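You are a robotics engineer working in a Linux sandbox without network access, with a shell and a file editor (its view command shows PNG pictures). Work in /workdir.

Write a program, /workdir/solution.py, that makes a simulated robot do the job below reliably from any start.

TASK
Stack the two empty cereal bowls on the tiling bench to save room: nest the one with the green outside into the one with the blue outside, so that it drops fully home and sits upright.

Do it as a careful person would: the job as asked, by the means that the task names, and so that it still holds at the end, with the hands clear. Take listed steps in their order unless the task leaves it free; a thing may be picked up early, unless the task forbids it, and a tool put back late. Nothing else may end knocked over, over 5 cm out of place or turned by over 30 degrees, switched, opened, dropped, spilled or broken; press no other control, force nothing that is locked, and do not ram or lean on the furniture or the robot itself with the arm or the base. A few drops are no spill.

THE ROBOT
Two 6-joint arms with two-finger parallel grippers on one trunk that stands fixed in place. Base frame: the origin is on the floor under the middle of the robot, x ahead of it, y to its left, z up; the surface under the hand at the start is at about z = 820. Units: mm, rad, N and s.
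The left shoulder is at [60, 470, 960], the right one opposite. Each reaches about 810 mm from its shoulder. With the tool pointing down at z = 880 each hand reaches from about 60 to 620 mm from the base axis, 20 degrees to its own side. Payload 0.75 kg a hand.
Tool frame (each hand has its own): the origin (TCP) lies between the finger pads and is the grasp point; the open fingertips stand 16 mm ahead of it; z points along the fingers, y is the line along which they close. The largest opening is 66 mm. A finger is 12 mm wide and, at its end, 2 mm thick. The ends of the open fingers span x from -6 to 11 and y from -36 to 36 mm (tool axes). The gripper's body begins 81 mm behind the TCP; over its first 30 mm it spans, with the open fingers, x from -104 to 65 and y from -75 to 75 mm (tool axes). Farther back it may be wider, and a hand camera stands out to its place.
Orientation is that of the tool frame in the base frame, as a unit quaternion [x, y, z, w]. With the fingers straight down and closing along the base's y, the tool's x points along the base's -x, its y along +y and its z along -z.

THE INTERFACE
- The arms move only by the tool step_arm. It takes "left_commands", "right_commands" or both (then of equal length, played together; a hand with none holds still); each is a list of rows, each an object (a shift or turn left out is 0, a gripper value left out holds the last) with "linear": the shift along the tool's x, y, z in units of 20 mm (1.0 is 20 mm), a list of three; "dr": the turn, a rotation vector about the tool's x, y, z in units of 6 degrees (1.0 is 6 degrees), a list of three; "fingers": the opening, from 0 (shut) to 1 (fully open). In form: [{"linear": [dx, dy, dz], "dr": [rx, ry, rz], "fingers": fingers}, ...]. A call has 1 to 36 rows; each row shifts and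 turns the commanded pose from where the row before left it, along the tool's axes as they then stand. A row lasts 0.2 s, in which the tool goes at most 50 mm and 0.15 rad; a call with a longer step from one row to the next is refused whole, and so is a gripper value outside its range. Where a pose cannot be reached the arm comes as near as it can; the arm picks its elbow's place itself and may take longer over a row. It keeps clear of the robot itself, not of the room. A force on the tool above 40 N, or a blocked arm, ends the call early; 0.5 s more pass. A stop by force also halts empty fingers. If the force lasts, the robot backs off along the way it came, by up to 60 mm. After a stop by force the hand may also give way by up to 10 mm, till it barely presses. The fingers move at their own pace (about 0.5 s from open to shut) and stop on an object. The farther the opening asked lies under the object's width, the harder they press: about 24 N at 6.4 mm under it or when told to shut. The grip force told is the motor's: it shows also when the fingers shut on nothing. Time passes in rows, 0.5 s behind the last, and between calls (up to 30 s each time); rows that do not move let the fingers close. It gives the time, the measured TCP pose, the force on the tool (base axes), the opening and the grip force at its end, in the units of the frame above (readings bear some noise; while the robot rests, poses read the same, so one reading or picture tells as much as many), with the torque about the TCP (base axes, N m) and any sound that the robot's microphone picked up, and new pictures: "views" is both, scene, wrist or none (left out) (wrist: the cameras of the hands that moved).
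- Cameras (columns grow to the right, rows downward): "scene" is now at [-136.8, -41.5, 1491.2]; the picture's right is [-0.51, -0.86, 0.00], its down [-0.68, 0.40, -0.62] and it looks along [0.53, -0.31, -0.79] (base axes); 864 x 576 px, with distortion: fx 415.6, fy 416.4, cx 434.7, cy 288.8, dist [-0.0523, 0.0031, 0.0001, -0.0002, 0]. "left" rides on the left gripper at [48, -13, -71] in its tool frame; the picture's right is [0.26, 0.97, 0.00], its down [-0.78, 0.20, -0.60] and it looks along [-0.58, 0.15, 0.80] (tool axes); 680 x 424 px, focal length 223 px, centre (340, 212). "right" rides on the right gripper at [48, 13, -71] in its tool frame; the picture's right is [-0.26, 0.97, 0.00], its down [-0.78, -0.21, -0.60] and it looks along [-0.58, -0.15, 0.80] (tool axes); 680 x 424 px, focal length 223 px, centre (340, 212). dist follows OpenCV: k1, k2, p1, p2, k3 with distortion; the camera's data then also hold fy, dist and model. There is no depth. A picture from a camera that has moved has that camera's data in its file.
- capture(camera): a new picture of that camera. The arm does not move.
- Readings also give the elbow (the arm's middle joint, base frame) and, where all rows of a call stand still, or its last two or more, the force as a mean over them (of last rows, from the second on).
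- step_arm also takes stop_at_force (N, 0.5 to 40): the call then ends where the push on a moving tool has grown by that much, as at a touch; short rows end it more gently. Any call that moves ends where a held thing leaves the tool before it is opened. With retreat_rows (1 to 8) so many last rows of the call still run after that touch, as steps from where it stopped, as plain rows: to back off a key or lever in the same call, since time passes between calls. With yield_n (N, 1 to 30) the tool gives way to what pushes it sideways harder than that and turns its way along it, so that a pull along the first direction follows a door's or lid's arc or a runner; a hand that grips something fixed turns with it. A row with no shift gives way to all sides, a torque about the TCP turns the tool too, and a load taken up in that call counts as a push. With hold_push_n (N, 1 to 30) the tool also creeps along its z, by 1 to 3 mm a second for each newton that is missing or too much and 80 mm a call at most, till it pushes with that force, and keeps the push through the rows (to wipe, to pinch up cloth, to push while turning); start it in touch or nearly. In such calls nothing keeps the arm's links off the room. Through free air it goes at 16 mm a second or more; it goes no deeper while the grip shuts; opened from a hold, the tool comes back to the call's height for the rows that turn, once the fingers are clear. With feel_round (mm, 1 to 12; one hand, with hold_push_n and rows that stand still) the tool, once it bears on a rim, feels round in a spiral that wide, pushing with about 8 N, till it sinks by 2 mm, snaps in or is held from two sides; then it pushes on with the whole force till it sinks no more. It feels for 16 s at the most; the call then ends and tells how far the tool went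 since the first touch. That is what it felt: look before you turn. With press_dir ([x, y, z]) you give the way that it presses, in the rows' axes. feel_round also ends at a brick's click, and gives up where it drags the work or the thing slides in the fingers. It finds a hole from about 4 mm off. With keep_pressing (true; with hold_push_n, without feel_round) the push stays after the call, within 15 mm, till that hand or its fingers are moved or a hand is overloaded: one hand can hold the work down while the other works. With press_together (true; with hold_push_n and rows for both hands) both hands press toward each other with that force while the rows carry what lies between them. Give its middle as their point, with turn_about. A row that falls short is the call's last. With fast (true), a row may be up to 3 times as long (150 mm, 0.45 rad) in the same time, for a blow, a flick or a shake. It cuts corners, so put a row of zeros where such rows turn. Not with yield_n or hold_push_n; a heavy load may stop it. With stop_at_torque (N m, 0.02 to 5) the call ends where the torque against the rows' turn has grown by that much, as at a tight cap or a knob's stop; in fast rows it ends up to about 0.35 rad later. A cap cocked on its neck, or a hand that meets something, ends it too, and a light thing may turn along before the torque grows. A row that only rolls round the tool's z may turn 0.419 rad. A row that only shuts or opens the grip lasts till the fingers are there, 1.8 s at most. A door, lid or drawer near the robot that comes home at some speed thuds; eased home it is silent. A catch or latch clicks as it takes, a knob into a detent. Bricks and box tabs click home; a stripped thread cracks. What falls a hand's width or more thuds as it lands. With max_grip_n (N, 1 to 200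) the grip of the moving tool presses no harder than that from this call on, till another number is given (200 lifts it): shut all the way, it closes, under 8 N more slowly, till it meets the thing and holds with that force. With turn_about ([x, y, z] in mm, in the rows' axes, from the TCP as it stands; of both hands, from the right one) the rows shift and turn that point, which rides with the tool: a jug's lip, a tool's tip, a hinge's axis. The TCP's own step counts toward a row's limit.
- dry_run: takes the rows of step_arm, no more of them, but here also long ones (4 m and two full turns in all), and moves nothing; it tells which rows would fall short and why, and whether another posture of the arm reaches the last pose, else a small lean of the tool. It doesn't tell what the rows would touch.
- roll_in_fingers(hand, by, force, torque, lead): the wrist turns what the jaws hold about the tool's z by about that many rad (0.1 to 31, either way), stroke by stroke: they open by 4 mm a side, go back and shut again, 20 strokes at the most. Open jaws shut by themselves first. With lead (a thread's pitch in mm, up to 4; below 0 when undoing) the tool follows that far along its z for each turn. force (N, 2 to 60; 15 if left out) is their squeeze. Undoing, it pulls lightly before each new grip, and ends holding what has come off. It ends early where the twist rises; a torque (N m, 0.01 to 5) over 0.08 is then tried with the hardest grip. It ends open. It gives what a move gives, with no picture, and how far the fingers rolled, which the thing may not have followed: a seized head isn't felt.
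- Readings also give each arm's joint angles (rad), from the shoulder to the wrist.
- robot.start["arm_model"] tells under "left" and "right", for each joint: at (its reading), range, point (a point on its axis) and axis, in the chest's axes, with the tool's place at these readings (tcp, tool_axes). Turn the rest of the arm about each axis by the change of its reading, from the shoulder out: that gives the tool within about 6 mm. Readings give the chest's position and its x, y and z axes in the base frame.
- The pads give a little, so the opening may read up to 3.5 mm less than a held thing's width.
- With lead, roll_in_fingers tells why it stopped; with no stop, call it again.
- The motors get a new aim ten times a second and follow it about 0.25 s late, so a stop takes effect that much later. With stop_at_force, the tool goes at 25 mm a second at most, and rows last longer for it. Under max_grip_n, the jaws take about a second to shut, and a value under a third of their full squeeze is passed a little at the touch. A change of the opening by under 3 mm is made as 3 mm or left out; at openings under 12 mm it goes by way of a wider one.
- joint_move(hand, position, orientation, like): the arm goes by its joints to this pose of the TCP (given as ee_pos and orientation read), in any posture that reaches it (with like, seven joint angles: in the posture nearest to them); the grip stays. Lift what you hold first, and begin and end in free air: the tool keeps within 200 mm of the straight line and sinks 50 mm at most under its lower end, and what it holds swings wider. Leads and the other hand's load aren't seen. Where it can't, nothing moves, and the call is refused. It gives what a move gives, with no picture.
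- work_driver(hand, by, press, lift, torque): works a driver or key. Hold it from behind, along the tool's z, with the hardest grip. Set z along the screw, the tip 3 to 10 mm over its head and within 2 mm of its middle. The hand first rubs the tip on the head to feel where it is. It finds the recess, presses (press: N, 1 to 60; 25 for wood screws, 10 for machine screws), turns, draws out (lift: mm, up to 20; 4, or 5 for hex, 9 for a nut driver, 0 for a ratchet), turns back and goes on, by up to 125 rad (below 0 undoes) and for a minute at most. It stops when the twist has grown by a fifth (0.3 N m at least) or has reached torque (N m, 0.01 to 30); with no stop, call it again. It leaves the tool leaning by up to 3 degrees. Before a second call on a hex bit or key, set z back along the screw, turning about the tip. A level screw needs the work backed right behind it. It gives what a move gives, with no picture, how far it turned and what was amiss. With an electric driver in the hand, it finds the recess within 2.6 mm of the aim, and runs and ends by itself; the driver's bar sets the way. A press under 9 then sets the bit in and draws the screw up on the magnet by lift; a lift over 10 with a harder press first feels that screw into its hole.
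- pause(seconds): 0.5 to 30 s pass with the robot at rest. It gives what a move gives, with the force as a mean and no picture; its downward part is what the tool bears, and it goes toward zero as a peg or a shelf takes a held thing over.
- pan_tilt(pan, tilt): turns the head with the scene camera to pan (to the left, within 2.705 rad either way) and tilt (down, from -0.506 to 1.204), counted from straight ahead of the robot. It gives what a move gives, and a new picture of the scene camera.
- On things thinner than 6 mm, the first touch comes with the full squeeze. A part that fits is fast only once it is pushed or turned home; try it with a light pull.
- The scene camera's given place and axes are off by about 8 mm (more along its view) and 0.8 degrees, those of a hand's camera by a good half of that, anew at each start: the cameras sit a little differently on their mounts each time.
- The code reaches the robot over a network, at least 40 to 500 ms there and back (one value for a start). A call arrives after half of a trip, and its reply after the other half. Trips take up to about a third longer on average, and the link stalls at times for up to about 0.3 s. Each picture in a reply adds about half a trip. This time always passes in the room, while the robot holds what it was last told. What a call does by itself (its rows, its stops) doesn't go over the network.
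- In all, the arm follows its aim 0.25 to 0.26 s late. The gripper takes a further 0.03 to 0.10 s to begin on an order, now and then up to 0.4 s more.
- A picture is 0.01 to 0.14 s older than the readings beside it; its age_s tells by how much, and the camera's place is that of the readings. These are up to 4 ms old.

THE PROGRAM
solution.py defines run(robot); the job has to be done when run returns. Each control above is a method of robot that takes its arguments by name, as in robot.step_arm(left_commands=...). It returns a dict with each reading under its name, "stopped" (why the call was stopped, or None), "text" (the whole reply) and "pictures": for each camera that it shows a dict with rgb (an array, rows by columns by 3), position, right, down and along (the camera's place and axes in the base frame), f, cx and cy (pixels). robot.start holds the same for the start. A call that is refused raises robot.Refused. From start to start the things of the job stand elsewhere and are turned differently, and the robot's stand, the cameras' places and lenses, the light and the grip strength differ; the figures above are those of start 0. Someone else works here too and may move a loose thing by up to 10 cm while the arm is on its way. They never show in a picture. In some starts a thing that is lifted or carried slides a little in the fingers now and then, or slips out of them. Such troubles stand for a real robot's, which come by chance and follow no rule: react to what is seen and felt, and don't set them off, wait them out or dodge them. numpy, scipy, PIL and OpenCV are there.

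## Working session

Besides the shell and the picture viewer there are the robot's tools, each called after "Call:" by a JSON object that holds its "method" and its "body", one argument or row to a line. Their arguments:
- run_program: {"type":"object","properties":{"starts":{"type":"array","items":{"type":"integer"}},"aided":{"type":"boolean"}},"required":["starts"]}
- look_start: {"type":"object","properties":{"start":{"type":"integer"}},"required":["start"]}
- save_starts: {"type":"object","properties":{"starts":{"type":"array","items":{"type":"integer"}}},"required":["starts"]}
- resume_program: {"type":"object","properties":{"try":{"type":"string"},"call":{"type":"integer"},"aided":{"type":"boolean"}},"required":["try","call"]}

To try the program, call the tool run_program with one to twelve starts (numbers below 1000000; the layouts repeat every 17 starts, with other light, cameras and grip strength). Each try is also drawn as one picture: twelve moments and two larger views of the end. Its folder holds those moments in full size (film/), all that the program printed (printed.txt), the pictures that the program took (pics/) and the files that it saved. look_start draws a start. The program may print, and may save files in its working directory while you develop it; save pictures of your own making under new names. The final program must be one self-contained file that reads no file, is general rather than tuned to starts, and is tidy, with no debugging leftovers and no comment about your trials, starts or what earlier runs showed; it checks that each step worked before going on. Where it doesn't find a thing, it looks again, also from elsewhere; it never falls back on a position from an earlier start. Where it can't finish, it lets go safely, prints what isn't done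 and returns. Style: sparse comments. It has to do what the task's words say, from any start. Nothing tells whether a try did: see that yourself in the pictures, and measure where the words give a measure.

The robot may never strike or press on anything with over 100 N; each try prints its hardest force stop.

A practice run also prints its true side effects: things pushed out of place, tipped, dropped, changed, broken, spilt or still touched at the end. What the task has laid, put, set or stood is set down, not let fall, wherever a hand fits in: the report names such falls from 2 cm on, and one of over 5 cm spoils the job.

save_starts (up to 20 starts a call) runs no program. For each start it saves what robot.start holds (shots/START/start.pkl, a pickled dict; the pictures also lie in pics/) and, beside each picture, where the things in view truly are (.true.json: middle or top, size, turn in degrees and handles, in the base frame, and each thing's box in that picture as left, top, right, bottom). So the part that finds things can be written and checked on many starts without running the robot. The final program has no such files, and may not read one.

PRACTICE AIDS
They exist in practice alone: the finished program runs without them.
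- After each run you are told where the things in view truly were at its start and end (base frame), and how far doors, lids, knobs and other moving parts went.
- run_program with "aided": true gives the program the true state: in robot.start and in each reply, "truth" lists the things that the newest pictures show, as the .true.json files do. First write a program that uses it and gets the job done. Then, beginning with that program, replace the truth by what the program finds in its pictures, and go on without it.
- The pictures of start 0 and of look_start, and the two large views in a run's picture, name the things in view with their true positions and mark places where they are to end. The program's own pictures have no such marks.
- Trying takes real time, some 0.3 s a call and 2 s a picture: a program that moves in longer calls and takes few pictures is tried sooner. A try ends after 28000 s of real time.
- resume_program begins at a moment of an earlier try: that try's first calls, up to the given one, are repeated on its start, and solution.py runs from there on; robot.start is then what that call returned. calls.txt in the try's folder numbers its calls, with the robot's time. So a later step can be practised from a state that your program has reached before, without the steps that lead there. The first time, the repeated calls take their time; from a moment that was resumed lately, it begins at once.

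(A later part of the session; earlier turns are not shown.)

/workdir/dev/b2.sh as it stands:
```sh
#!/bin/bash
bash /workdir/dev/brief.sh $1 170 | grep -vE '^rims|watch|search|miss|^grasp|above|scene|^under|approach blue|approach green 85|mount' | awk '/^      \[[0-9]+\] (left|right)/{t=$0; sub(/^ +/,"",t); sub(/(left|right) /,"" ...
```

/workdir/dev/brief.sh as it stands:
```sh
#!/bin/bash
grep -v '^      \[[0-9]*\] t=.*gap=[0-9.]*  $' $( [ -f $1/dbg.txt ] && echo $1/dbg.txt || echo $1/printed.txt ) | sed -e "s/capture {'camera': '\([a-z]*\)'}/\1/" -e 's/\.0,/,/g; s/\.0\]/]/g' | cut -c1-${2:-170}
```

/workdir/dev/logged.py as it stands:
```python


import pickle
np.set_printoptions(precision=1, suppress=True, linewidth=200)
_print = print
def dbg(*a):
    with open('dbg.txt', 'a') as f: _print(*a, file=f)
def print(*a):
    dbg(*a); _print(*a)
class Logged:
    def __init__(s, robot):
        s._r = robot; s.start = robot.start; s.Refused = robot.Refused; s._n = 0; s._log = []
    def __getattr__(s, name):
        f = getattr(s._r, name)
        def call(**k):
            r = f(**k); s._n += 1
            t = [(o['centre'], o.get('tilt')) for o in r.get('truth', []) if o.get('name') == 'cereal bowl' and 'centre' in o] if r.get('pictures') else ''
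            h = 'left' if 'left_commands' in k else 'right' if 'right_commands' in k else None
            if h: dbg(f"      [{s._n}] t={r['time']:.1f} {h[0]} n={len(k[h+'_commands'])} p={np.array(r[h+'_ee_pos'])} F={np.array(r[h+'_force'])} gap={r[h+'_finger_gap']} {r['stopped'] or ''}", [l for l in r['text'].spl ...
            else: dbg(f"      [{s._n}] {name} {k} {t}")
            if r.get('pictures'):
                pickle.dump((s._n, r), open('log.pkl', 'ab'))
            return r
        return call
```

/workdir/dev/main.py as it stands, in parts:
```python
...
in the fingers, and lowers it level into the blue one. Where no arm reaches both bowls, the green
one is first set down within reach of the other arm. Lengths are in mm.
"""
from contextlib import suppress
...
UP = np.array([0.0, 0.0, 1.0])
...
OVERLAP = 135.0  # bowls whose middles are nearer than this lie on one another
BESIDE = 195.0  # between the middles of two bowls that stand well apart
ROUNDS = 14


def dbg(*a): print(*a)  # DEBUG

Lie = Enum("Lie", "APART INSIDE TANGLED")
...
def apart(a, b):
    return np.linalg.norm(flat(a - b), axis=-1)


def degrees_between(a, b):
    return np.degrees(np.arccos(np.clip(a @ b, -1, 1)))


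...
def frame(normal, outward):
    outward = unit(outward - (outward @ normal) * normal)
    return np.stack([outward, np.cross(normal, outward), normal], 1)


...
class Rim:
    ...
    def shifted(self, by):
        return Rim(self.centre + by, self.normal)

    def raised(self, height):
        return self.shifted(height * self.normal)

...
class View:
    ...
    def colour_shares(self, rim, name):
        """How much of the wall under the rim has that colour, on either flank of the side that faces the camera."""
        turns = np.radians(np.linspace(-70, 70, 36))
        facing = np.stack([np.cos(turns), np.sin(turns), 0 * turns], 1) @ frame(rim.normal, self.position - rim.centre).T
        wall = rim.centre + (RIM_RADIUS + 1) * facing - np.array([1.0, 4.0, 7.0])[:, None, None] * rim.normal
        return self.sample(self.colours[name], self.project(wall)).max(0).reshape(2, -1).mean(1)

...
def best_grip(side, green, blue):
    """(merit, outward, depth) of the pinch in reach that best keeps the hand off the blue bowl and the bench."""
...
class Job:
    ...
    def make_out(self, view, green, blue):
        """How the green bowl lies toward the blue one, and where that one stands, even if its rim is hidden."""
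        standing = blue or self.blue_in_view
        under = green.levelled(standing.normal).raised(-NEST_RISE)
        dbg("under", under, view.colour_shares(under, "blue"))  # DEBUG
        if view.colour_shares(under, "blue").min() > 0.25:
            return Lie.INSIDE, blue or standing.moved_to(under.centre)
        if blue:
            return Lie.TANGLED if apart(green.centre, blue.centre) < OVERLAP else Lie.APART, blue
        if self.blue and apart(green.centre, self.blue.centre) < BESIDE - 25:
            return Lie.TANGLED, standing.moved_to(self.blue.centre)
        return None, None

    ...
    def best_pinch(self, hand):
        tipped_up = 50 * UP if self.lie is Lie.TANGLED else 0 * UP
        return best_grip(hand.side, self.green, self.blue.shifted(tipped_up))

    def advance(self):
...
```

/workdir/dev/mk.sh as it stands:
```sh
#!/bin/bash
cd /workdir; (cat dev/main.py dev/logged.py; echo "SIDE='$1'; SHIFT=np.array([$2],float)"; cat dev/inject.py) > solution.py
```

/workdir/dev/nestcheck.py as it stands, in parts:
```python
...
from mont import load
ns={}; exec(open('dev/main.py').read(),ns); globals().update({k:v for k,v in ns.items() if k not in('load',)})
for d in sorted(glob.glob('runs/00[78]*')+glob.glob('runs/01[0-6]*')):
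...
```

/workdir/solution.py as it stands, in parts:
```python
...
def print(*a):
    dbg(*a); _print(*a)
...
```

```bash
cd /workdir; bash dev/b2.sh runs/018_start25 4 | head -24; bash dev/mk.sh left 30,45,0
```

```text
      [2] pan_tilt {'pan': 0, 'tilt': 0.85} [([423, -23, 862], 15)]
survey Lie.APART <[414.3 -26.  898.3] n=[ -7.1 -10.9]> <[503.5  92.5 888. ] n=[0. 0.]>
pick left [-0.6  0.8  0. ] 19.0
approach green 36.0 <[418.6 -33.5 898.1] n=[ -9.8 -11.3] sup=0.88/0.88>  T:[12] [([423, -23, 862], 15), ([502, 89, 854], 0)]
hold <[421.9 -24.1 911.6] n=[ -8.2 -13.5] sup=0.47/0.47> depth 20.1 swing 0.1  T:[20] [([427, -12, 876], 16), ([504, 96, 854], 0)]
   below <[506.5  95.2 892.1] n=[-1.   0.2] sup=0.23/0.59> blue [2.4 7.6 0.2]
Setback: the blue bowl has been moved.
put aside <[383.  -40.  891.9] n=[-1.   0.2]> 173.9898157764728 [1.]
hold <[383.2 -43.6 920.2] n=[-1.8  0.3] sup=0.40/0.47> depth 20.5 swing 0.3  T:[33] [([384, -41, 884], 1), ([504, 96, 854], 0)]
      [43] pan_tilt {'pan': 0, 'tilt': 0.85} [([383, -37, 854], 0)]
survey Lie.APART <[377.2 -31.3 896.1] n=[2.4 0.6]> <[507.5 100.4 888. ] n=[0. 0.]>
pick left [-0.5  0.8  0. ] 19.0
approach green 36.0 <[383.8 -39.3 890.4] n=[-1.3  0.9] sup=0.74/0.91>  T:[53] [([383, -37, 854], 0), ([504, 96, 854], 0)]
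hold <[388.3 -30.7 916.4] n=[1.9 0.4] sup=0.48/0.55> depth 16.8 swing 2.8  T:[69] [([386, -28, 881], 4), ([504, 96, 854], 0)]
      [75] t=185.0 l n=10 p=[452.3 141.6 983.5] F=[ 0.9 -0.4  1.5] gap=0.0 stopped in row 10 (left hand): the held thing left the tool; the commanded pose is no
Setback: the green bowl slipped out of the fingers.
      [77] pan_tilt {'pan': 0, 'tilt': 0.85} [([493, 103, 884], 14)]
survey Lie.INSIDE <[500.1 102.  920.4] n=[12.5 -6.5]> <[509.8  98.1 888. ] n=[0. 0.]>
pick left [-0.8  0.6  0. ] 19.0
approach green 36.0 <[502.7  98.4 919.3] n=[10.1 -6.7] sup=0.83/0.88>  T:[82] [([493, 103, 884], 14), ([505, 96, 854], 0)]
hold <[501.9 100.7 946.1] n=[11.7 -6.8] sup=0.50/0.50> depth 22.6 swing 1.3  T:[96] [([493, 105, 911], 15), ([507, 95, 854], 0)]
hold <[507.9  94.3 922.4] n=[-2.1 -0.3] sup=0.40/0.53> depth 21.9 swing 1.1  T:[105] [([508, 96, 885], 1), ([507, 95, 854], 0)]
      [113] pan_tilt {'pan': 0, 'tilt': 0.85} [([510, 95, 879], 0)]
survey Lie.INSIDE <[506.3  97.6 919. ] n=[1.2 1. ]> <[508.4  98.8 888. ] n=[0. 0.]>
```

Call:
{"method": "resume_program", "body": {
  "try": "010_start25",
  "call": 50,
  "aided": true
}}

```text
start 25: the program ran to its end; ended at 191 s after 79 calls; force stops 0; side effects: none; picture: runs/019_start25/film.png
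truly, at the start (base frame, mm): cereal bowl middle [388.0, -212.0, 854.0], turned -90.0 degrees; cereal bowl top [500.0, 86.0, 828.0], turned -44.0 degrees; cereal bowl middle [500.0, 86.0, 854.0], turned -44.0 degrees; carpenter pencil middle [640.0, -359.0, 824.0], turned -96.0 degrees
truly, at the end (base frame, mm): cereal bowl middle [498.0, 87.0, 879.0], turned -56.0 degrees; cereal bowl top [499.0, 86.0, 828.0], turned -44.0 degrees
truly, parts that move: tile drill guard turns from 0 (shut) to -100 (open) degrees: 0 at the start, 0 to 0 on the way, 0 at the end; contour gauge finger 20 slides from -36 (shut) to 36 (open) mm: -0 at the start, -0 to -0 on the way, -0 at the end; contour gauge finger 19 slides from -36 (shut) to 36 (open) mm: -0 at the start, -0 to -0 on the way, -0 at the end; contour gauge finger 18 slides from -36 (shut) to 36 (open) mm: -0 at the start, -0 to -0 on the way, -0 at the end; contour gauge finger 17 slides from -36 (shut) to 36 (open) mm: -0 at the start, -0 to -0 on the way, -0 at the end; contour gauge finger 16 slides from -36 (shut) to 36 (open) mm: -0 at the start, -0 to -0 on the way, -0 at the end; contour gauge finger 15 slides from -36 (shut) to 36 (open) mm: -0 at the start, -0 to -0 on the way, -0 at the end; contour gauge finger 14 slides from -36 (shut) to 36 (open) mm: -0 at the start, -0 to -0 on the way, -0 at the end
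Done: the green bowl sits level and fully home in the blue one.
```

```bash
cd /workdir; bash dev/b2.sh runs/019_start25 4 | head -30
```

```text
      [2] pan_tilt {'pan': 0, 'tilt': 0.85} [([413, -14, 867], 32)]
tipped [<[395.7 -22.  899. ] n=[-22.6 -20.7] sup=0.99/1.00>, <[396.  -22.  898.8] n=[-22.7 -20.6] sup=0.99/1.00>, <[395.8 -22.  899. ] n=[-22.6 -20.7] sup=0.99/
survey Lie.TANGLED <[395.7 -22.  900.1] n=[-20.6 -20.1]> <[501.4  90.  888. ] n=[0. 0.]>
pick left [-0.6  0.8  0. ] 19.0
approach green 36.0 <[397.9 -31.6 900.2] n=[-22.9 -19.9] sup=0.89/0.89>  T:[7] [([413, -14, 867], 32), ([474, 60, 868], 48)]
hold <[397.8 -23.2 915.1] n=[-19.9 -20.7] sup=0.55/0.56> depth 20.2 swing 3.4  T:[14] [([411, -5, 882], 30), ([482, 67, 867], 35)]
put aside <[373. -50. 888.] n=[0. 0.]> 36.55487407234057 [1.]
hold <[377.9 -46.9 897.9] n=[10.7  6.6] sup=0.55/0.61> depth 15.4 swing 12.6  T:[22] [([370, -48, 863], 14), ([499, 86, 854], 0)]
hold <[377.8 -48.6 895.3] n=[9.6 7.7] sup=0.54/0.62> depth 14.8 swing 12.4  T:[30] [([371, -50, 861], 13), ([499, 86, 854], 0)]
      [36] pan_tilt {'pan': 0, 'tilt': 0.85} [([359, -47, 854], 0)]
survey Lie.APART <[354.9 -42.3 892.1] n=[1.4 0.3]> <[499.5  89.6 888. ] n=[0. 0.]>
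pick left [-0.5  0.9  0. ] 19.0
approach green 36.0 <[360.2 -50.7 890.2] n=[-1.4  0.8] sup=0.73/0.92>  T:[46] [([359, -47, 854], 0), ([499, 86, 854], 0)]
hold <[358.4 -42.8 901. ] n=[ 0.8 -2. ] sup=0.50/0.60> depth 19.5 swing 0.3  T:[54] [([357, -39, 865], 4), ([499, 86, 854], 0)]
   below <[501.4  84.6 892.5] n=[-1.2  0.3] sup=0.38/0.71> blue [-0.2 -0.1  0.4]
hold <[500.6  86.8 923.3] n=[-1.2 -0.1] sup=0.50/0.60> depth 18.9 swing 0.9  T:[65] [([500, 88, 886], 1), ([499, 86, 854], 0)]
      [75] pan_tilt {'pan': 0, 'tilt': 0.85} [([498, 87, 879], 0)]
survey Lie.INSIDE <[495.1  90.2 916. ] n=[0.5 0.7]> <[496.4  91.1 888. ] n=[0. 0.]>
Done: the green bowl sits level and fully home in the blue one.
```

```bash
cd /workdir; python3 - <<'EOF'
s=open('dev/main.py').read()
def rep(a,b):
    global s
    assert s.count(a)==1,(s.count(a),a)
    s=s.replace(a,b)
rep("""            return Lie.TANGLED if apart(green.centre, blue.centre) < OVERLAP else Lie.APART, blue
""","""            leaning = degrees_between(green.normal, blue.normal) > 8 or apart(green.centre, blue.centre) < OVERLAP
            return Lie.TANGLED if leaning else Lie.APART, blue
""")
rep("""        facing = np.stack([np.cos(turns), np.sin(turns), 0 * turns], 1) @ frame(rim.normal, self.position - rim.centre).T
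""","""        front, flank, _ = frame(rim.normal, self.position - rim.centre).T
        facing = np.outer(np.cos(turns), front) + np.outer(np.sin(turns), flank)
""")
rep("""        tipped_up = 50 * UP if self.lie is Lie.TANGLED else 0 * UP
        return best_grip(hand.side, self.green, self.blue.shifted(tipped_up))
""","""        tipped_up = 50.0 if self.lie is Lie.TANGLED else 0.0
        return best_grip(hand.side, self.green, self.blue.raised(tipped_up))
""")
rep("""one is first set down within reach of the other arm. Lengths are in mm.
""","""one is first set down within reach of the other arm. After every step that ends with empty hands, and
after every setback, a fresh look decides what comes next. Lengths are in mm.
""")
open('dev/main.py','w').write(s)
EOF
cat > dev/final.sh <<'EOF'
#!/bin/bash
cd /workdir; python3 - <<'PY'
import re,ast
s=''.join(l for l in open('dev/main.py') if '# DEBUG' not in l)
s=re.sub(r'\n{4,}','\n\n\n',s)
s=s.replace('ROUNDS = 14\n\n\nLie =','ROUNDS = 14\n\nLie =')
ast.parse(s)
assert 'dbg' not in s and 'Logged' not in s and 'truth' not in s and 'open(' not in s
open('solution.py','w').write(s)
print(len(s.splitlines()),'lines; longest',max(map(len,s.splitlines())))
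names=re.findall(r'^([A-Z_]+) =',s,re.M)+re.findall(r'def (\w+)\(',s)
print('unused:',[n for n in names if len(re.findall(r'\b'+n+r'\b',s))<2 and n!='run'])
PY
EOF
bash dev/final.sh; python3 -m pyflakes solution.py 2>&1 | head; sed -n '1,50p' solution.py; sed -n '/^class Job/,$p' solution.py
```

```text
708 lines; longest 118
unused: []
python3.13: No module named pyflakes
"""Nest the green cereal bowl in the blue one.

Both bowls are found as rim circles. One hand pinches the green bowl's wall, measures how it hangs
in the fingers, and lowers it level into the blue one. Where no arm reaches both bowls, the green
one is first set down within reach of the other arm. After every step that ends with empty hands, and
after every setback, a fresh look decides what comes next. Lengths are in mm.
"""
from contextlib import suppress
from dataclasses import dataclass
from enum import Enum

import cv2
import numpy as np
from scipy.ndimage import map_coordinates, maximum_filter
from scipy.optimize import least_squares
from scipy.spatial.transform import Rotation as Rot

UP = np.array([0.0, 0.0, 1.0])
SIGN = {"left": 1.0, "right": -1.0}
SHOULDER = {side: np.array([60.0, 470.0 * sign, 960.0]) for side, sign in SIGN.items()}
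PARK = {side: np.array([290.0, 410.0 * sign, 1100.0]) for side, sign in SIGN.items()}
HEAD_POSES = [(0.0, 0.85), (0.4, 0.95), (-0.4, 0.95), (0.0, 1.15)]
WRIST_REACH = 592.0
NEST_REACH = 688.0  # from the shoulder to a bowl's middle, seen from above
HAND_LENGTH = 200.0
FINGER_AHEAD = 16.0
FULL_GAP = 66.0
WALL_GAPS = (1.2, 14.0)  # the fingers stop between these openings on a bowl's wall
FINGER_OUTLINE = np.array([[14.8, 48.2, -14.0], [9.0, 33.3, 17.0], [-1.0, 33.0, 16.5], [-11.9, 35.9, -14.0]])
BODY_CORNERS = np.array([[x, y, -81.0] for x in (-104, 65) for y in (-75, 75)])

BENCH_Z = 820.0
BOWL_HEIGHT = 68.0
RIM_Z = BENCH_Z + BOWL_HEIGHT
RIM_RADIUS = 73.0
WALL_LEAN = np.radians(18.0)
NEST_RISE = 26.0  # of the inner bowl's rim over the outer one's
SEAT_PIVOT = 38.0  # a nested bowl rocks about a point this far above its rim
LEVEL_DEGREES = 4.0
GRIP_DEPTH = 19.0
CARRY_HEIGHT = 42.0
CROSS_HEIGHT = BOWL_HEIGHT + 18.0
OVERLAP = 135.0  # bowls whose middles are nearer than this lie on one another
BESIDE = 195.0  # between the middles of two bowls that stand well apart
ROUNDS = 14

Lie = Enum("Lie", "APART INSIDE TANGLED")


class Setback(Exception):
class Job:
    def __init__(self, robot):
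        self.robot, self.reply = robot, robot.start
        self.hands = {side: Hand(self, side) for side in SIGN}
        self.green = self.blue = self.lie = self.overview = self.surveyed = None
        self.front = None  # the bench is known to carry a bowl from this x on
        self.blue_in_view = STANDING  # as the overview's camera places it, errors included
        self.head_watches = self.reseated = False
        self.doubted = False  # whether a nesting was already broken off for want of a sight of the blue bowl

    def capture(self, camera):
        reply = self.robot.capture(camera=camera)
        self.reply = {**self.reply, **reply}
        return View(reply["pictures"][camera])

    def outlooks(self):
        for pan, tilt in HEAD_POSES:
            self.reply = self.robot.pan_tilt(pan=pan, tilt=tilt)
            yield View(self.reply["pictures"]["scene"]), True
        for side, hand in self.hands.items():
            middle = STANDING.moved_to(np.array([400.0, 60.0 * SIGN[side], 0.0]))
            hand.hover(middle, toward_shoulder(side, middle.centre), 220)
            view = hand.view()
            hand.park()
            yield view, False

    def find_rims(self, view):
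        """The green rim and the standing blue one as this view places them, with None for one not shown."""
        rims = view.rims(lattice(np.arange(200, 760, 6), np.arange(-520, 521, 6), [RIM_Z]), UP, count=5)
        green, blue = (next((rim for rim in rims if rim.clear(0.5) and view.colour(rim) == colour), None)
                       for colour in ("green", "blue"))
        if blue and (degrees_between(blue.normal, UP) > 8 or not (green or blue.like(self.blue_in_view))):
            blue = None  # it is tipped, or it is the green bowl's rim with the blue one's wall under it
        if not green or green.support < 0.75:
            tipped = [rim for near in rims if near is not blue for rim in view.tipped_rims(near.centre)]
            tipped = [rim for rim in tipped if rim.clear(0.6) and not rim.like(blue or self.blue_in_view)]
            green = max(filter(None, [green, *tipped]), key=lambda rim: rim.support, default=None)
        return green, blue

    def make_out(self, view, green, blue):
        """How the green bowl lies toward the blue one, and where that one stands, even if its rim is hidden."""
        standing = blue or self.blue_in_view
        under = green.levelled(standing.normal).raised(-NEST_RISE)
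        if view.colour_shares(under, "blue").min() > 0.25:
            return Lie.INSIDE, blue or standing.moved_to(under.centre)
        if blue:
            leaning = degrees_between(green.normal, blue.normal) > 8 or apart(green.centre, blue.centre) < OVERLAP
            return Lie.TANGLED if leaning else Lie.APART, blue
        if self.blue and apart(green.centre, self.blue.centre) < BESIDE - 25:
            return Lie.TANGLED, standing.moved_to(self.blue.centre)
        return None, None

    def survey(self):
        """Look from one place after another until a view shows both bowls; returns whether one did."""
        for view, from_head in self.outlooks():
            green, blue = self.find_rims(view)
            self.lie, blue = self.make_out(view, green, blue) if green else (None, None)
            if self.lie:
                self.overview, self.surveyed, self.head_watches = view, (green, blue), from_head
                if from_head:
                    self.blue_in_view = blue
                self.front = self.front or min(green.centre[0], blue.centre[0])
                self.green = Rim(green.centre + (RIM_Z - blue.centre[2]) * UP, unit(green.normal - flat(blue.normal)))
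                self.blue = STANDING.moved_to(blue.centre)
                return True
        return False

    def watch_blue(self, tolerance=15.0, hidden_will_do=True):
        """Make sure, with the head's camera, that the blue bowl still stands where it was surveyed."""
        if not self.head_watches:
            return
        view, priors = self.capture("scene"), {"height_sd": 1.0, "tilt_sd": 0.005}
        rim = there = view.refine(self.blue_in_view, **priors)
        if not rim.clear(0.5) or view.colour(rim) != "blue":
            rim = view.rim_near(self.blue_in_view, "blue", 126, **priors)
            if view.colour(there) == "blue" and there.support >= rim.support:
                rim = there
        if rim.support > 0.2 and apart(rim.centre, self.blue.centre) > tolerance:
            self.blue = STANDING.moved_to(rim.centre)
            raise Setback("the blue bowl has been moved")
        if rim.support <= 0.2 and not (hidden_will_do and view.hidden_share(self.blue_in_view) > 0.3):
            raise Setback("the blue bowl is not where it was")

    def done(self):
        level = degrees_between(self.green.normal, UP) < LEVEL_DEGREES
        home = abs(self.green.centre[2] - self.blue.centre[2] - NEST_RISE) < 14
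        return self.lie is Lie.INSIDE and level and home and self.overview.colour(self.surveyed[0]) == "green"

    def nearest_hand(self, *rims):
        side = min(SIGN, key=lambda side: max(apart(rim.centre, SHOULDER[side]) for rim in rims))
        return self.hands[side]

    def best_pinch(self, hand):
        tipped_up = 50.0 if self.lie is Lie.TANGLED else 0.0
        return best_grip(hand.side, self.green, self.blue.raised(tipped_up))

    def advance(self):
        green, blue = self.green, self.blue
        hand, giver, taker = self.nearest_hand(green, blue), self.nearest_hand(green), self.nearest_hand(blue)
        if self.lie is not Lie.APART:
            self.put_right(max(self.hands.values(), key=lambda hand: self.best_pinch(hand)[0]))
        elif giver is taker or all(apart(rim.centre, SHOULDER[hand.side]) < NEST_REACH for rim in (green, blue)):
            self.nest(hand)
        else:
            self.pick_up(giver)
            self.put_aside(giver, taker)

    def pick_up(self, hand):
        _, outward, depth = self.best_pinch(hand)
        rim = hand.approach(self.green, "green", outward)
        if self.lie is Lie.APART:
            self.watch_blue()
        rim = hand.grasp(rim, outward, depth)
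        hand.rise(45, 10)
        return rim

    def check_way(self, hand):
        if not hand.measure_hold():
            raise Setback("the green bowl no longer sits well in the fingers")
        self.watch_blue()

    def nest(self, hand):
        blue = hand.approach(self.blue, "blue", toward_shoulder(hand.side, self.blue.centre))
        seat = blue.raised(NEST_RISE)
        bench = seat.shifted(-NEST_RISE * UP)
        hand.rise(50, 25)
        way = unit(flat(self.pick_up(hand).centre - blue.centre))
        self.check_way(hand)
        hand.carry(bench.shifted(BESIDE * way + CARRY_HEIGHT * UP))
        self.check_way(hand)
        hand.carry(bench.shifted(128 * way + CROSS_HEIGHT * UP), 15, within=9)
        hand.carry(bench.shifted((CROSS_HEIGHT - 3) * UP))
        view = hand.view()
        hand.measure_hold(view)
        expected = blue.shifted(-hand.height_over(seat) * flat(blue.normal))
        below = view.refine(expected, height_sd=1.0, tilt_sd=0.005)
        if below.support < 0.15 or view.colour(below) != "blue" or apart(below.centre, expected.centre) > 5:
            hidden_will_do, self.doubted = self.doubted, True
            self.watch_blue(6.0, hidden_will_do)
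        hand.set_down(seat)

    def put_right(self, hand):
        """Seat anew a green bowl that lies askew in the blue one; if that failed or they are tangled, lift it off."""
        rim = self.pick_up(hand)
        self.reseated = self.lie is Lie.INSIDE and not self.reseated
        if not self.reseated:
            self.put_aside(hand)
            return
        hand.measure_hold()
        seat = rim.levelled(unit(rim.normal - flat(self.green.normal)))
        hand.carry(seat.shifted(22 * UP), 8)
        hand.set_down(seat)

    def put_aside(self, hand, taker=None):
        """Stand the held bowl on the nearest bare spot; with a taker, on one which that hand reaches easily."""
        sound = hand.measure_hold()
        here = hand.bowl.centre
        spots = lattice(np.arange(self.front - 10, 620, 10), np.arange(-520, 521, 10), [RIM_Z]).reshape(-1, 3)
        cost = apart(spots, here) + 3000 * np.maximum(0.95 - self.overview.bare_share(spots, self.surveyed), 0)
        cost += 10 * np.maximum(BESIDE - 10 - apart(spots, self.blue.centre), 0)
        cost += 10 * np.maximum(apart(spots, SHOULDER[hand.side]) - NEST_REACH, 0)
        if taker and sound:
            cost += 3 * np.maximum(BESIDE + 20 - apart(spots, self.blue.centre), 0)
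            cost += 5 * np.maximum(apart(spots, SHOULDER[taker.side]) - NEST_REACH + 35, 0)
        spot = hand.standing.moved_to(spots[cost.argmin()])
        if apart(np.linspace(here, spot.centre, 20), self.blue.centre).min() < OVERLAP:
            hand.carry(spot.moved_to(here).shifted(CROSS_HEIGHT * UP), 15, within=9)
            hand.carry(spot.shifted(CROSS_HEIGHT * UP))
        elif apart(spot.centre, here) > 50:
            hand.carry(spot.shifted(CARRY_HEIGHT * UP))
        hand.set_down(spot)

    def clear_hands(self):
        for hand in self.hands.values():
            if hand.held is not None:
                self.put_aside(hand)
            hand.park()


def run(robot):
    job = Job(robot)
    undone = "the green bowl is not seen level and fully home in the blue one"
    for rounds_left in range(ROUNDS, -1, -1):
        try:
            job.clear_hands()
            if not any(job.survey() for _ in range(2)):
                undone = "the two bowls were not both found, so they are not known to be stacked"
                break
            if job.done():
                print("Done: the green bowl sits level and fully home in the blue one.")
                return
            if rounds_left:
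                job.advance()
        except (Setback, robot.Refused) as trouble:
            print(f"Setback: {trouble}.")
    for hand in job.hands.values():
        hand.give_up()
    print(f"Not done: {undone}.")
```

```bash
cd /workdir; sed -i 's/^LEVEL_DEGREES = 4.0/LEVEL_DEGREES = 3.0/' dev/main.py; bash dev/final.sh; cp solution.py dev/final_1.py; ls shots | tr '\n' ' '
```

```text
708 lines; longest 118
unused: []
0 1 10 11 12 13 14 15 16 2 3 4 5 6 7 8 9 
```

Call:
{"method": "run_program", "body": {
  "starts": [101,102,104,105,106,109]
}}

```text
start 101: the program ran to its end; ended at 69 s after 44 calls; force stops 0; side effects: none; picture: runs/020_start101/film.png
truly, at the start (base frame, mm): cereal bowl middle [426.0, -173.0, 854.0], turned -65.0 degrees; cereal bowl top [406.0, 43.0, 828.0], turned -24.0 degrees; cereal bowl middle [406.0, 43.0, 854.0], turned -24.0 degrees; grout sponge middle [670.0, -75.0, 840.0]
truly, at the end (base frame, mm): cereal bowl middle [405.0, 44.0, 879.0], turned -45.0 degrees; cereal bowl top [406.0, 43.0, 828.0], turned -24.0 degrees
truly, parts that move: contour gauge finger 20 slides from -36 (shut) to 36 (open) mm: -0 at the start, -0 to -0 on the way, -0 at the end; contour gauge finger 19 slides from -36 (shut) to 36 (open) mm: -0 at the start, -0 to -0 on the way, -0 at the end; contour gauge finger 18 slides from -36 (shut) to 36 (open) mm: -0 at the start, -0 to -0 on the way, -0 at the end; contour gauge finger 17 slides from -36 (shut) to 36 (open) mm: -0 at the start, -0 to -0 on the way, -0 at the end; contour gauge finger 16 slides from -36 (shut) to 36 (open) mm: -0 at the start, -0 to -0 on the way, -0 at the end; contour gauge finger 15 slides from -36 (shut) to 36 (open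) mm: -0 at the start, -0 to -0 on the way, -0 at the end; contour gauge finger 14 slides from -36 (shut) to 36 (open) mm: -0 at the start, -0 to -0 on the way, -0 at the end; contour gauge finger 13 slides from -36 (shut) to 36 (open) mm: -0 at the start, -0 to -0 on the way, -0 at the end
Done: the green bowl sits level and fully home in the blue one.

start 102: the program ran to its end; ended at 121 s after 76 calls; force stops 0; side effects: none; picture: runs/020_start102/film.png
truly, at the start (base frame, mm): cereal bowl middle [457.0, -235.0, 854.0], turned -63.0 degrees; cereal bowl top [409.0, 40.0, 828.0], turned -135.0 degrees; cereal bowl middle [409.0, 40.0, 854.0], turned -135.0 degrees; grout sponge middle [620.0, -25.0, 840.0]; contour gauge finger 20 middle [644.0, 111.0, 830.0], slid to -0.0 (shut -36.0, open 36.0); carpenter pencil middle [590.0, -309.0, 824.0], turned -96.0 degrees; contour gauge finger 19 middle [645.0, 117.0, 830.0], slid to -0.0 (shut -36.0, open 36.0); contour gauge finger 18 middle [645.0, 123.0, 830.0], slid to -0.0 (shut -36.0, open 36.0); contour gauge finger 17 middle [646.0, 130.0, 830.0], slid to -0.0 (shut -36.0, open 36.0); contour gauge finger 16 middle [646.0, 136.0, 830.0], slid to -0.0 (shut -36.0, open 36.0); tile cutter scoring handle middle [675.0, -490.0, 1051.0], slid to -0.0 (shut 0.0, open 4.0); contour gauge finger 15 middle [647.0, 142.0, 830.0], slid to -0.0 (shut -36.0, open 36.0); contour gauge finger 14 middle [648.0, 148.0, 830.0], slid to -0.0 (shut -36.0, open 36.0); contour gauge finger 13 middle [648.0, 154.0, 830.0], slid to -0.0 (shut -36.0, open 36.0); contour gauge finger 12 middle [649.0, 160.0, 830.0], slid to -0.0 (shut -36.0, open 36.0); contour gauge finger 11 middle [650.0, 167.0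, 830.0], slid to -0.0 (shut -36.0, open 36.0)
truly, at the end (base frame, mm): cereal bowl middle [409.0, 37.0, 879.0], turned -44.0 degrees; cereal bowl top [409.0, 40.0, 828.0], turned -135.0 degrees; tile cutter scoring handle middle [675.0, -490.0, 1051.0], slid to -0.0 (shut 0.0, open 4.0); tile cutter carriage middle [675.0, -490.0, 960.0], slid to 0.0 (shut 0.0, open 205.0); carpenter pencil middle [590.0, -309.0, 824.0], turned -96.0 degrees; rubbing stone middle [620.0, 350.0, 832.0], turned -170.0 degrees
truly, parts that move: contour gauge finger 20 slides from -36 (shut) to 36 (open) mm: -0 at the start, -0 to -0 on the way, -0 at the end; contour gauge finger 19 slides from -36 (shut) to 36 (open) mm: -0 at the start, -0 to -0 on the way, -0 at the end; contour gauge finger 18 slides from -36 (shut) to 36 (open) mm: -0 at the start, -0 to -0 on the way, -0 at the end; contour gauge finger 17 slides from -36 (shut) to 36 (open) mm: -0 at the start, -0 to -0 on the way, -0 at the end; contour gauge finger 16 slides from -36 (shut) to 36 (open) mm: -0 at the start, -0 to -0 on the way, -0 at the end; tile cutter scoring handle slides from 0 (shut) to 4 (open) mm: -0 at the start, -0 to -0 on the way, -0 at the end; contour gauge finger 15 slides from -36 (shut) to 36 (open) mm: -0 at the start, -0 to -0 on the way, -0 at the end; contour gauge finger 14 slides from -36 (shut) to 36 (open) mm: -0 at the start, -0 to -0 on the way, -0 at the end
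Setback: the green bowl no longer sits well in the fingers.
Done: the green bowl sits level and fully home in the blue one.

start 104: the program ran to its end; ended at 116 s after 81 calls; force stops 0; side effects: none; picture: runs/020_start104/film.png
truly, at the start (base frame, mm): cereal bowl middle [376.0, -203.0, 854.0], turned 131.0 degrees; cereal bowl top [504.0, 173.0, 828.0], turned 82.0 degrees; cereal bowl middle [504.0, 173.0, 854.0], turned 82.0 degrees; carpenter pencil middle [590.0, -259.0, 824.0], turned -96.0 degrees; grout sponge middle [620.0, 25.0, 840.0]; contour gauge finger 20 middle [644.0, 161.0, 830.0], slid to -0.0 (shut -36.0, open 36.0); contour gauge finger 19 middle [644.0, 168.0, 830.0], slid to -0.0 (shut -36.0, open 36.0); contour gauge finger 18 middle [645.0, 174.0, 830.0], slid to -0.0 (shut -36.0, open 36.0); contour gauge finger 17 middle [646.0, 180.0, 830.0], slid to -0.0 (shut -36.0, open 36.0); tile cutter scoring handle middle [675.0, -440.0, 1051.0], slid to -0.0 (shut 0.0, open 4.0); contour gauge finger 16 middle [646.0, 186.0, 830.0], slid to -0.0 (shut -36.0, open 36.0); contour gauge finger 15 middle [647.0, 192.0, 830.0], slid to -0.0 (shut -36.0, open 36.0); tile cutter carriage middle [675.0, -440.0, 960.0], slid to 0.0 (shut 0.0, open 205.0); wall tile middle [691.0, -140.0, 824.0], turned -89.0 degrees; contour gauge middle [650.0, 220.0, 830.0], turned -96.0 degrees; contour gauge finger 7 middle [652.0, 242.0, 830.0], slid to -0.0 (shut -36.0, open 36.0)
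truly, at the end (base frame, mm): cereal bowl middle [505.0, 171.0, 879.0], turned -178.0 degrees; cereal bowl top [504.0, 173.0, 828.0], turned 82.0 degrees; tile cutter scoring handle middle [675.0, -440.0, 1051.0], slid to -0.0 (shut 0.0, open 4.0); tile cutter carriage middle [675.0, -440.0, 960.0], slid to 0.0 (shut 0.0, open 205.0); cereal bowl middle [504.0, 173.0, 854.0], turned 82.0 degrees; rubbing stone middle [620.0, 400.0, 832.0], turned -170.0 degrees; carpenter pencil middle [590.0, -259.0, 824.0], turned -96.0 degrees
truly, parts that move: contour gauge finger 20 slides from -36 (shut) to 36 (open) mm: -0 at the start, -0 to -0 on the way, -0 at the end; contour gauge finger 19 slides from -36 (shut) to 36 (open) mm: -0 at the start, -0 to -0 on the way, -0 at the end; contour gauge finger 18 slides from -36 (shut) to 36 (open) mm: -0 at the start, -0 to -0 on the way, -0 at the end; contour gauge finger 17 slides from -36 (shut) to 36 (open) mm: -0 at the start, -0 to -0 on the way, -0 at the end; tile cutter scoring handle slides from 0 (shut) to 4 (open) mm: -0 at the start, -0 to -0 on the way, -0 at the end; contour gauge finger 16 slides from -36 (shut) to 36 (open) mm: -0 at the start, -0 to -0 on the way, -0 at the end; contour gauge finger 15 slides from -36 (shut) to 36 (open) mm: -0 at the start, -0 to -0 on the way, -0 at the end; tile cutter carriage slides from 0 (shut) to 205 (open) mm: 0 at the start, 0 to 0 on the way, 0 at the end
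Setback: the green bowl is not where it was.
Done: the green bowl sits level and fully home in the blue one.

start 105: the program ran to its end; ended at 64 s after 41 calls; force stops 0; side effects: none; picture: runs/020_start105/film.png
truly, at the start (base frame, mm): cereal bowl middle [437.0, -98.0, 854.0], turned -86.0 degrees; cereal bowl top [521.0, 150.0, 828.0], turned 173.0 degrees; cereal bowl middle [521.0, 150.0, 854.0], turned 173.0 degrees; grout sponge middle [620.0, 25.0, 840.0]; contour gauge finger 20 middle [644.0, 161.0, 830.0], slid to -0.0 (shut -36.0, open 36.0); contour gauge finger 19 middle [645.0, 167.0, 830.0], slid to -0.0 (shut -36.0, open 36.0); contour gauge middle [650.0, 220.0, 830.0], turned -96.0 degrees; contour gauge finger 8 middle [652.0, 235.0, 830.0], slid to -0.0 (shut -36.0, open 36.0); contour gauge finger 7 middle [652.0, 241.0, 830.0], slid to -0.0 (shut -36.0, open 36.0); contour gauge finger 6 middle [653.0, 247.0, 830.0], slid to -0.0 (shut -36.0, open 36.0); contour gauge finger 5 middle [654.0, 254.0, 830.0], slid to -0.0 (shut -36.0, open 36.0); contour gauge finger 4 middle [654.0, 260.0, 830.0], slid to -0.0 (shut -36.0, open 36.0); contour gauge finger 3 middle [655.0, 266.0, 830.0], slid to -0.0 (shut -36.0, open 36.0); contour gauge finger 2 middle [656.0, 272.0, 830.0], slid to -0.0 (shut -36.0, open 36.0); contour gauge finger 1 middle [656.0, 278.0, 830.0], slid to -0.0 (shut -36.0, open 36.0); rubbing stone middle [620.0, 400.0, 832.0], turned -170.0 degrees
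truly, at the end (base frame, mm): cereal bowl middle [520.0, 152.0, 879.0], turned -65.0 degrees; cereal bowl top [521.0, 150.0, 828.0], turned 173.0 degrees; tile cutter scoring handle middle [675.0, -440.0, 1051.0], slid to -0.0 (shut 0.0, open 4.0); tile cutter carriage middle [675.0, -440.0, 960.0], slid to 0.0 (shut 0.0, open 205.0); rubbing stone middle [620.0, 400.0, 832.0], turned -170.0 degrees; cereal bowl middle [521.0, 150.0, 854.0], turned 173.0 degrees; carpenter pencil middle [590.0, -259.0, 824.0], turned -96.0 degrees
truly, parts that move: contour gauge finger 20 slides from -36 (shut) to 36 (open) mm: -0 at the start, -0 to -0 on the way, -0 at the end; contour gauge finger 19 slides from -36 (shut) to 36 (open) mm: -0 at the start, -0 to -0 on the way, -0 at the end; contour gauge finger 8 slides from -36 (shut) to 36 (open) mm: -0 at the start, -0 to -0 on the way, -0 at the end; contour gauge finger 7 slides from -36 (shut) to 36 (open) mm: -0 at the start, -0 to -0 on the way, -0 at the end; contour gauge finger 6 slides from -36 (shut) to 36 (open) mm: -0 at the start, -0 to -0 on the way, -0 at the end; contour gauge finger 5 slides from -36 (shut) to 36 (open) mm: -0 at the start, -0 to -0 on the way, -0 at the end; contour gauge finger 4 slides from -36 (shut) to 36 (open) mm: -0 at the start, -0 to -0 on the way, -0 at the end; contour gauge finger 3 slides from -36 (shut) to 36 (open) mm: -0 at the start, -0 to -0 on the way, -0 at the end
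Done: the green bowl sits level and fully home in the blue one.

start 106: the program ran to its end; ended at 107 s after 71 calls; force stops 0; side effects: none; picture: runs/020_start106/film.png
truly, at the start (base frame, mm): cereal bowl middle [432.0, -203.0, 854.0], turned 137.0 degrees; cereal bowl top [509.0, 108.0, 828.0], turned 4.0 degrees; cereal bowl middle [509.0, 108.0, 854.0], turned 4.0 degrees; carpenter pencil middle [590.0, -359.0, 824.0], turned -96.0 degrees; grout sponge middle [620.0, -75.0, 840.0]; contour gauge middle [650.0, 120.0, 830.0], turned -96.0 degrees; wall tile middle [690.0, -240.0, 824.0], turned -89.0 degrees
truly, at the end (base frame, mm): cereal bowl middle [509.0, 106.0, 879.0], turned 165.0 degrees; cereal bowl top [509.0, 108.0, 828.0], turned 4.0 degrees; tile cutter scoring handle middle [675.0, -540.0, 1051.0], slid to -0.0 (shut 0.0, open 4.0); carpenter pencil middle [590.0, -359.0, 824.0], turned -96.0 degrees; tile cutter carriage middle [675.0, -540.0, 960.0], slid to 0.0 (shut 0.0, open 205.0); rubbing stone middle [620.0, 300.0, 832.0], turned -170.0 degrees
truly, parts that move: tile cutter scoring handle slides from 0 (shut) to 4 (open) mm: -0 at the start, -0 to -0 on the way, -0 at the end; tile cutter carriage slides from 0 (shut) to 205 (open) mm: 0 at the start, 0 to 0 on the way, 0 at the end; contour gauge finger 20 slides from -36 (shut) to 36 (open) mm: -0 at the start, -0 to -0 on the way, -0 at the end; contour gauge finger 19 slides from -36 (shut) to 36 (open) mm: -0 at the start, -0 to -0 on the way, -0 at the end; contour gauge finger 18 slides from -36 (shut) to 36 (open) mm: -0 at the start, -0 to -0 on the way, -0 at the end; contour gauge finger 17 slides from -36 (shut) to 36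 (open) mm: -0 at the start, -0 to -0 on the way, -0 at the end; contour gauge finger 16 slides from -36 (shut) to 36 (open) mm: -0 at the start, -0 to -0 on the way, -0 at the end; contour gauge finger 15 slides from -36 (shut) to 36 (open) mm: -0 at the start, -0 to -0 on the way, -0 at the end
Done: the green bowl sits level and fully home in the blue one.

start 109: the program ran to its end; ended at 135 s after 97 calls; force stops 0; side effects: none; picture: runs/020_start109/film.png
truly, at the start (base frame, mm): cereal bowl middle [384.0, -143.0, 854.0], turned 68.0 degrees; cereal bowl top [508.0, 127.0, 828.0], turned 16.0 degrees; cereal bowl middle [508.0, 127.0, 854.0], turned 16.0 degrees; grout sponge middle [620.0, -25.0, 840.0]; contour gauge finger 20 middle [644.0, 111.0, 830.0], slid to -0.0 (shut -36.0, open 36.0); contour gauge finger 19 middle [644.0, 118.0, 830.0], slid to -0.0 (shut -36.0, open 36.0); contour gauge finger 18 middle [645.0, 124.0, 830.0], slid to -0.0 (shut -36.0, open 36.0); contour gauge finger 17 middle [646.0, 130.0, 830.0], slid to -0.0 (shut -36.0, open 36.0); contour gauge finger 16 middle [646.0, 136.0, 830.0], slid to -0.0 (shut -36.0, open 36.0); contour gauge finger 15 middle [647.0, 142.0, 830.0], slid to -0.0 (shut -36.0, open 36.0); contour gauge finger 14 middle [648.0, 148.0, 830.0], slid to -0.0 (shut -36.0, open 36.0); contour gauge finger 13 middle [648.0, 155.0, 830.0], slid to -0.0 (shut -36.0, open 36.0); contour gauge finger 12 middle [649.0, 161.0, 830.0], slid to -0.0 (shut -36.0, open 36.0); contour gauge finger 11 middle [650.0, 167.0, 830.0], slid to -0.0 (shut -36.0, open 36.0); contour gauge middle [650.0, 170.0, 830.0], turned -96.0 degrees; contour gauge finger 10 middle [650.0, 173.0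, 830.0], slid to -0.0 (shut -36.0, open 36.0)
truly, at the end (base frame, mm): cereal bowl middle [506.0, 127.0, 879.0], turned 89.0 degrees; tile cutter scoring handle middle [675.0, -490.0, 1051.0], slid to -0.0 (shut 0.0, open 4.0); tile cutter carriage middle [675.0, -490.0, 960.0], slid to 0.0 (shut 0.0, open 205.0); carpenter pencil middle [590.0, -309.0, 824.0], turned -96.0 degrees; rubbing stone middle [620.0, 350.0, 832.0], turned -170.0 degrees; cereal bowl middle [508.0, 127.0, 854.0], turned 16.0 degrees
truly, parts that move: contour gauge finger 20 slides from -36 (shut) to 36 (open) mm: -0 at the start, -0 to -0 on the way, -0 at the end; contour gauge finger 19 slides from -36 (shut) to 36 (open) mm: -0 at the start, -0 to -0 on the way, -0 at the end; contour gauge finger 18 slides from -36 (shut) to 36 (open) mm: -0 at the start, -0 to -0 on the way, -0 at the end; contour gauge finger 17 slides from -36 (shut) to 36 (open) mm: -0 at the start, -0 to -0 on the way, -0 at the end; contour gauge finger 16 slides from -36 (shut) to 36 (open) mm: -0 at the start, -0 to -0 on the way, -0 at the end; contour gauge finger 15 slides from -36 (shut) to 36 (open) mm: -0 at the start, -0 to -0 on the way, -0 at the end; contour gauge finger 14 slides from -36 (shut) to 36 (open) mm: -0 at the start, -0 to -0 on the way, -0 at the end; contour gauge finger 13 slides from -36 (shut) to 36 (open) mm: -0 at the start, -0 to -0 on the way, -0 at the end
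Setback: the green bowl no longer sits well in the fingers.
Done: the green bowl sits level and fully home in the blue one.
```

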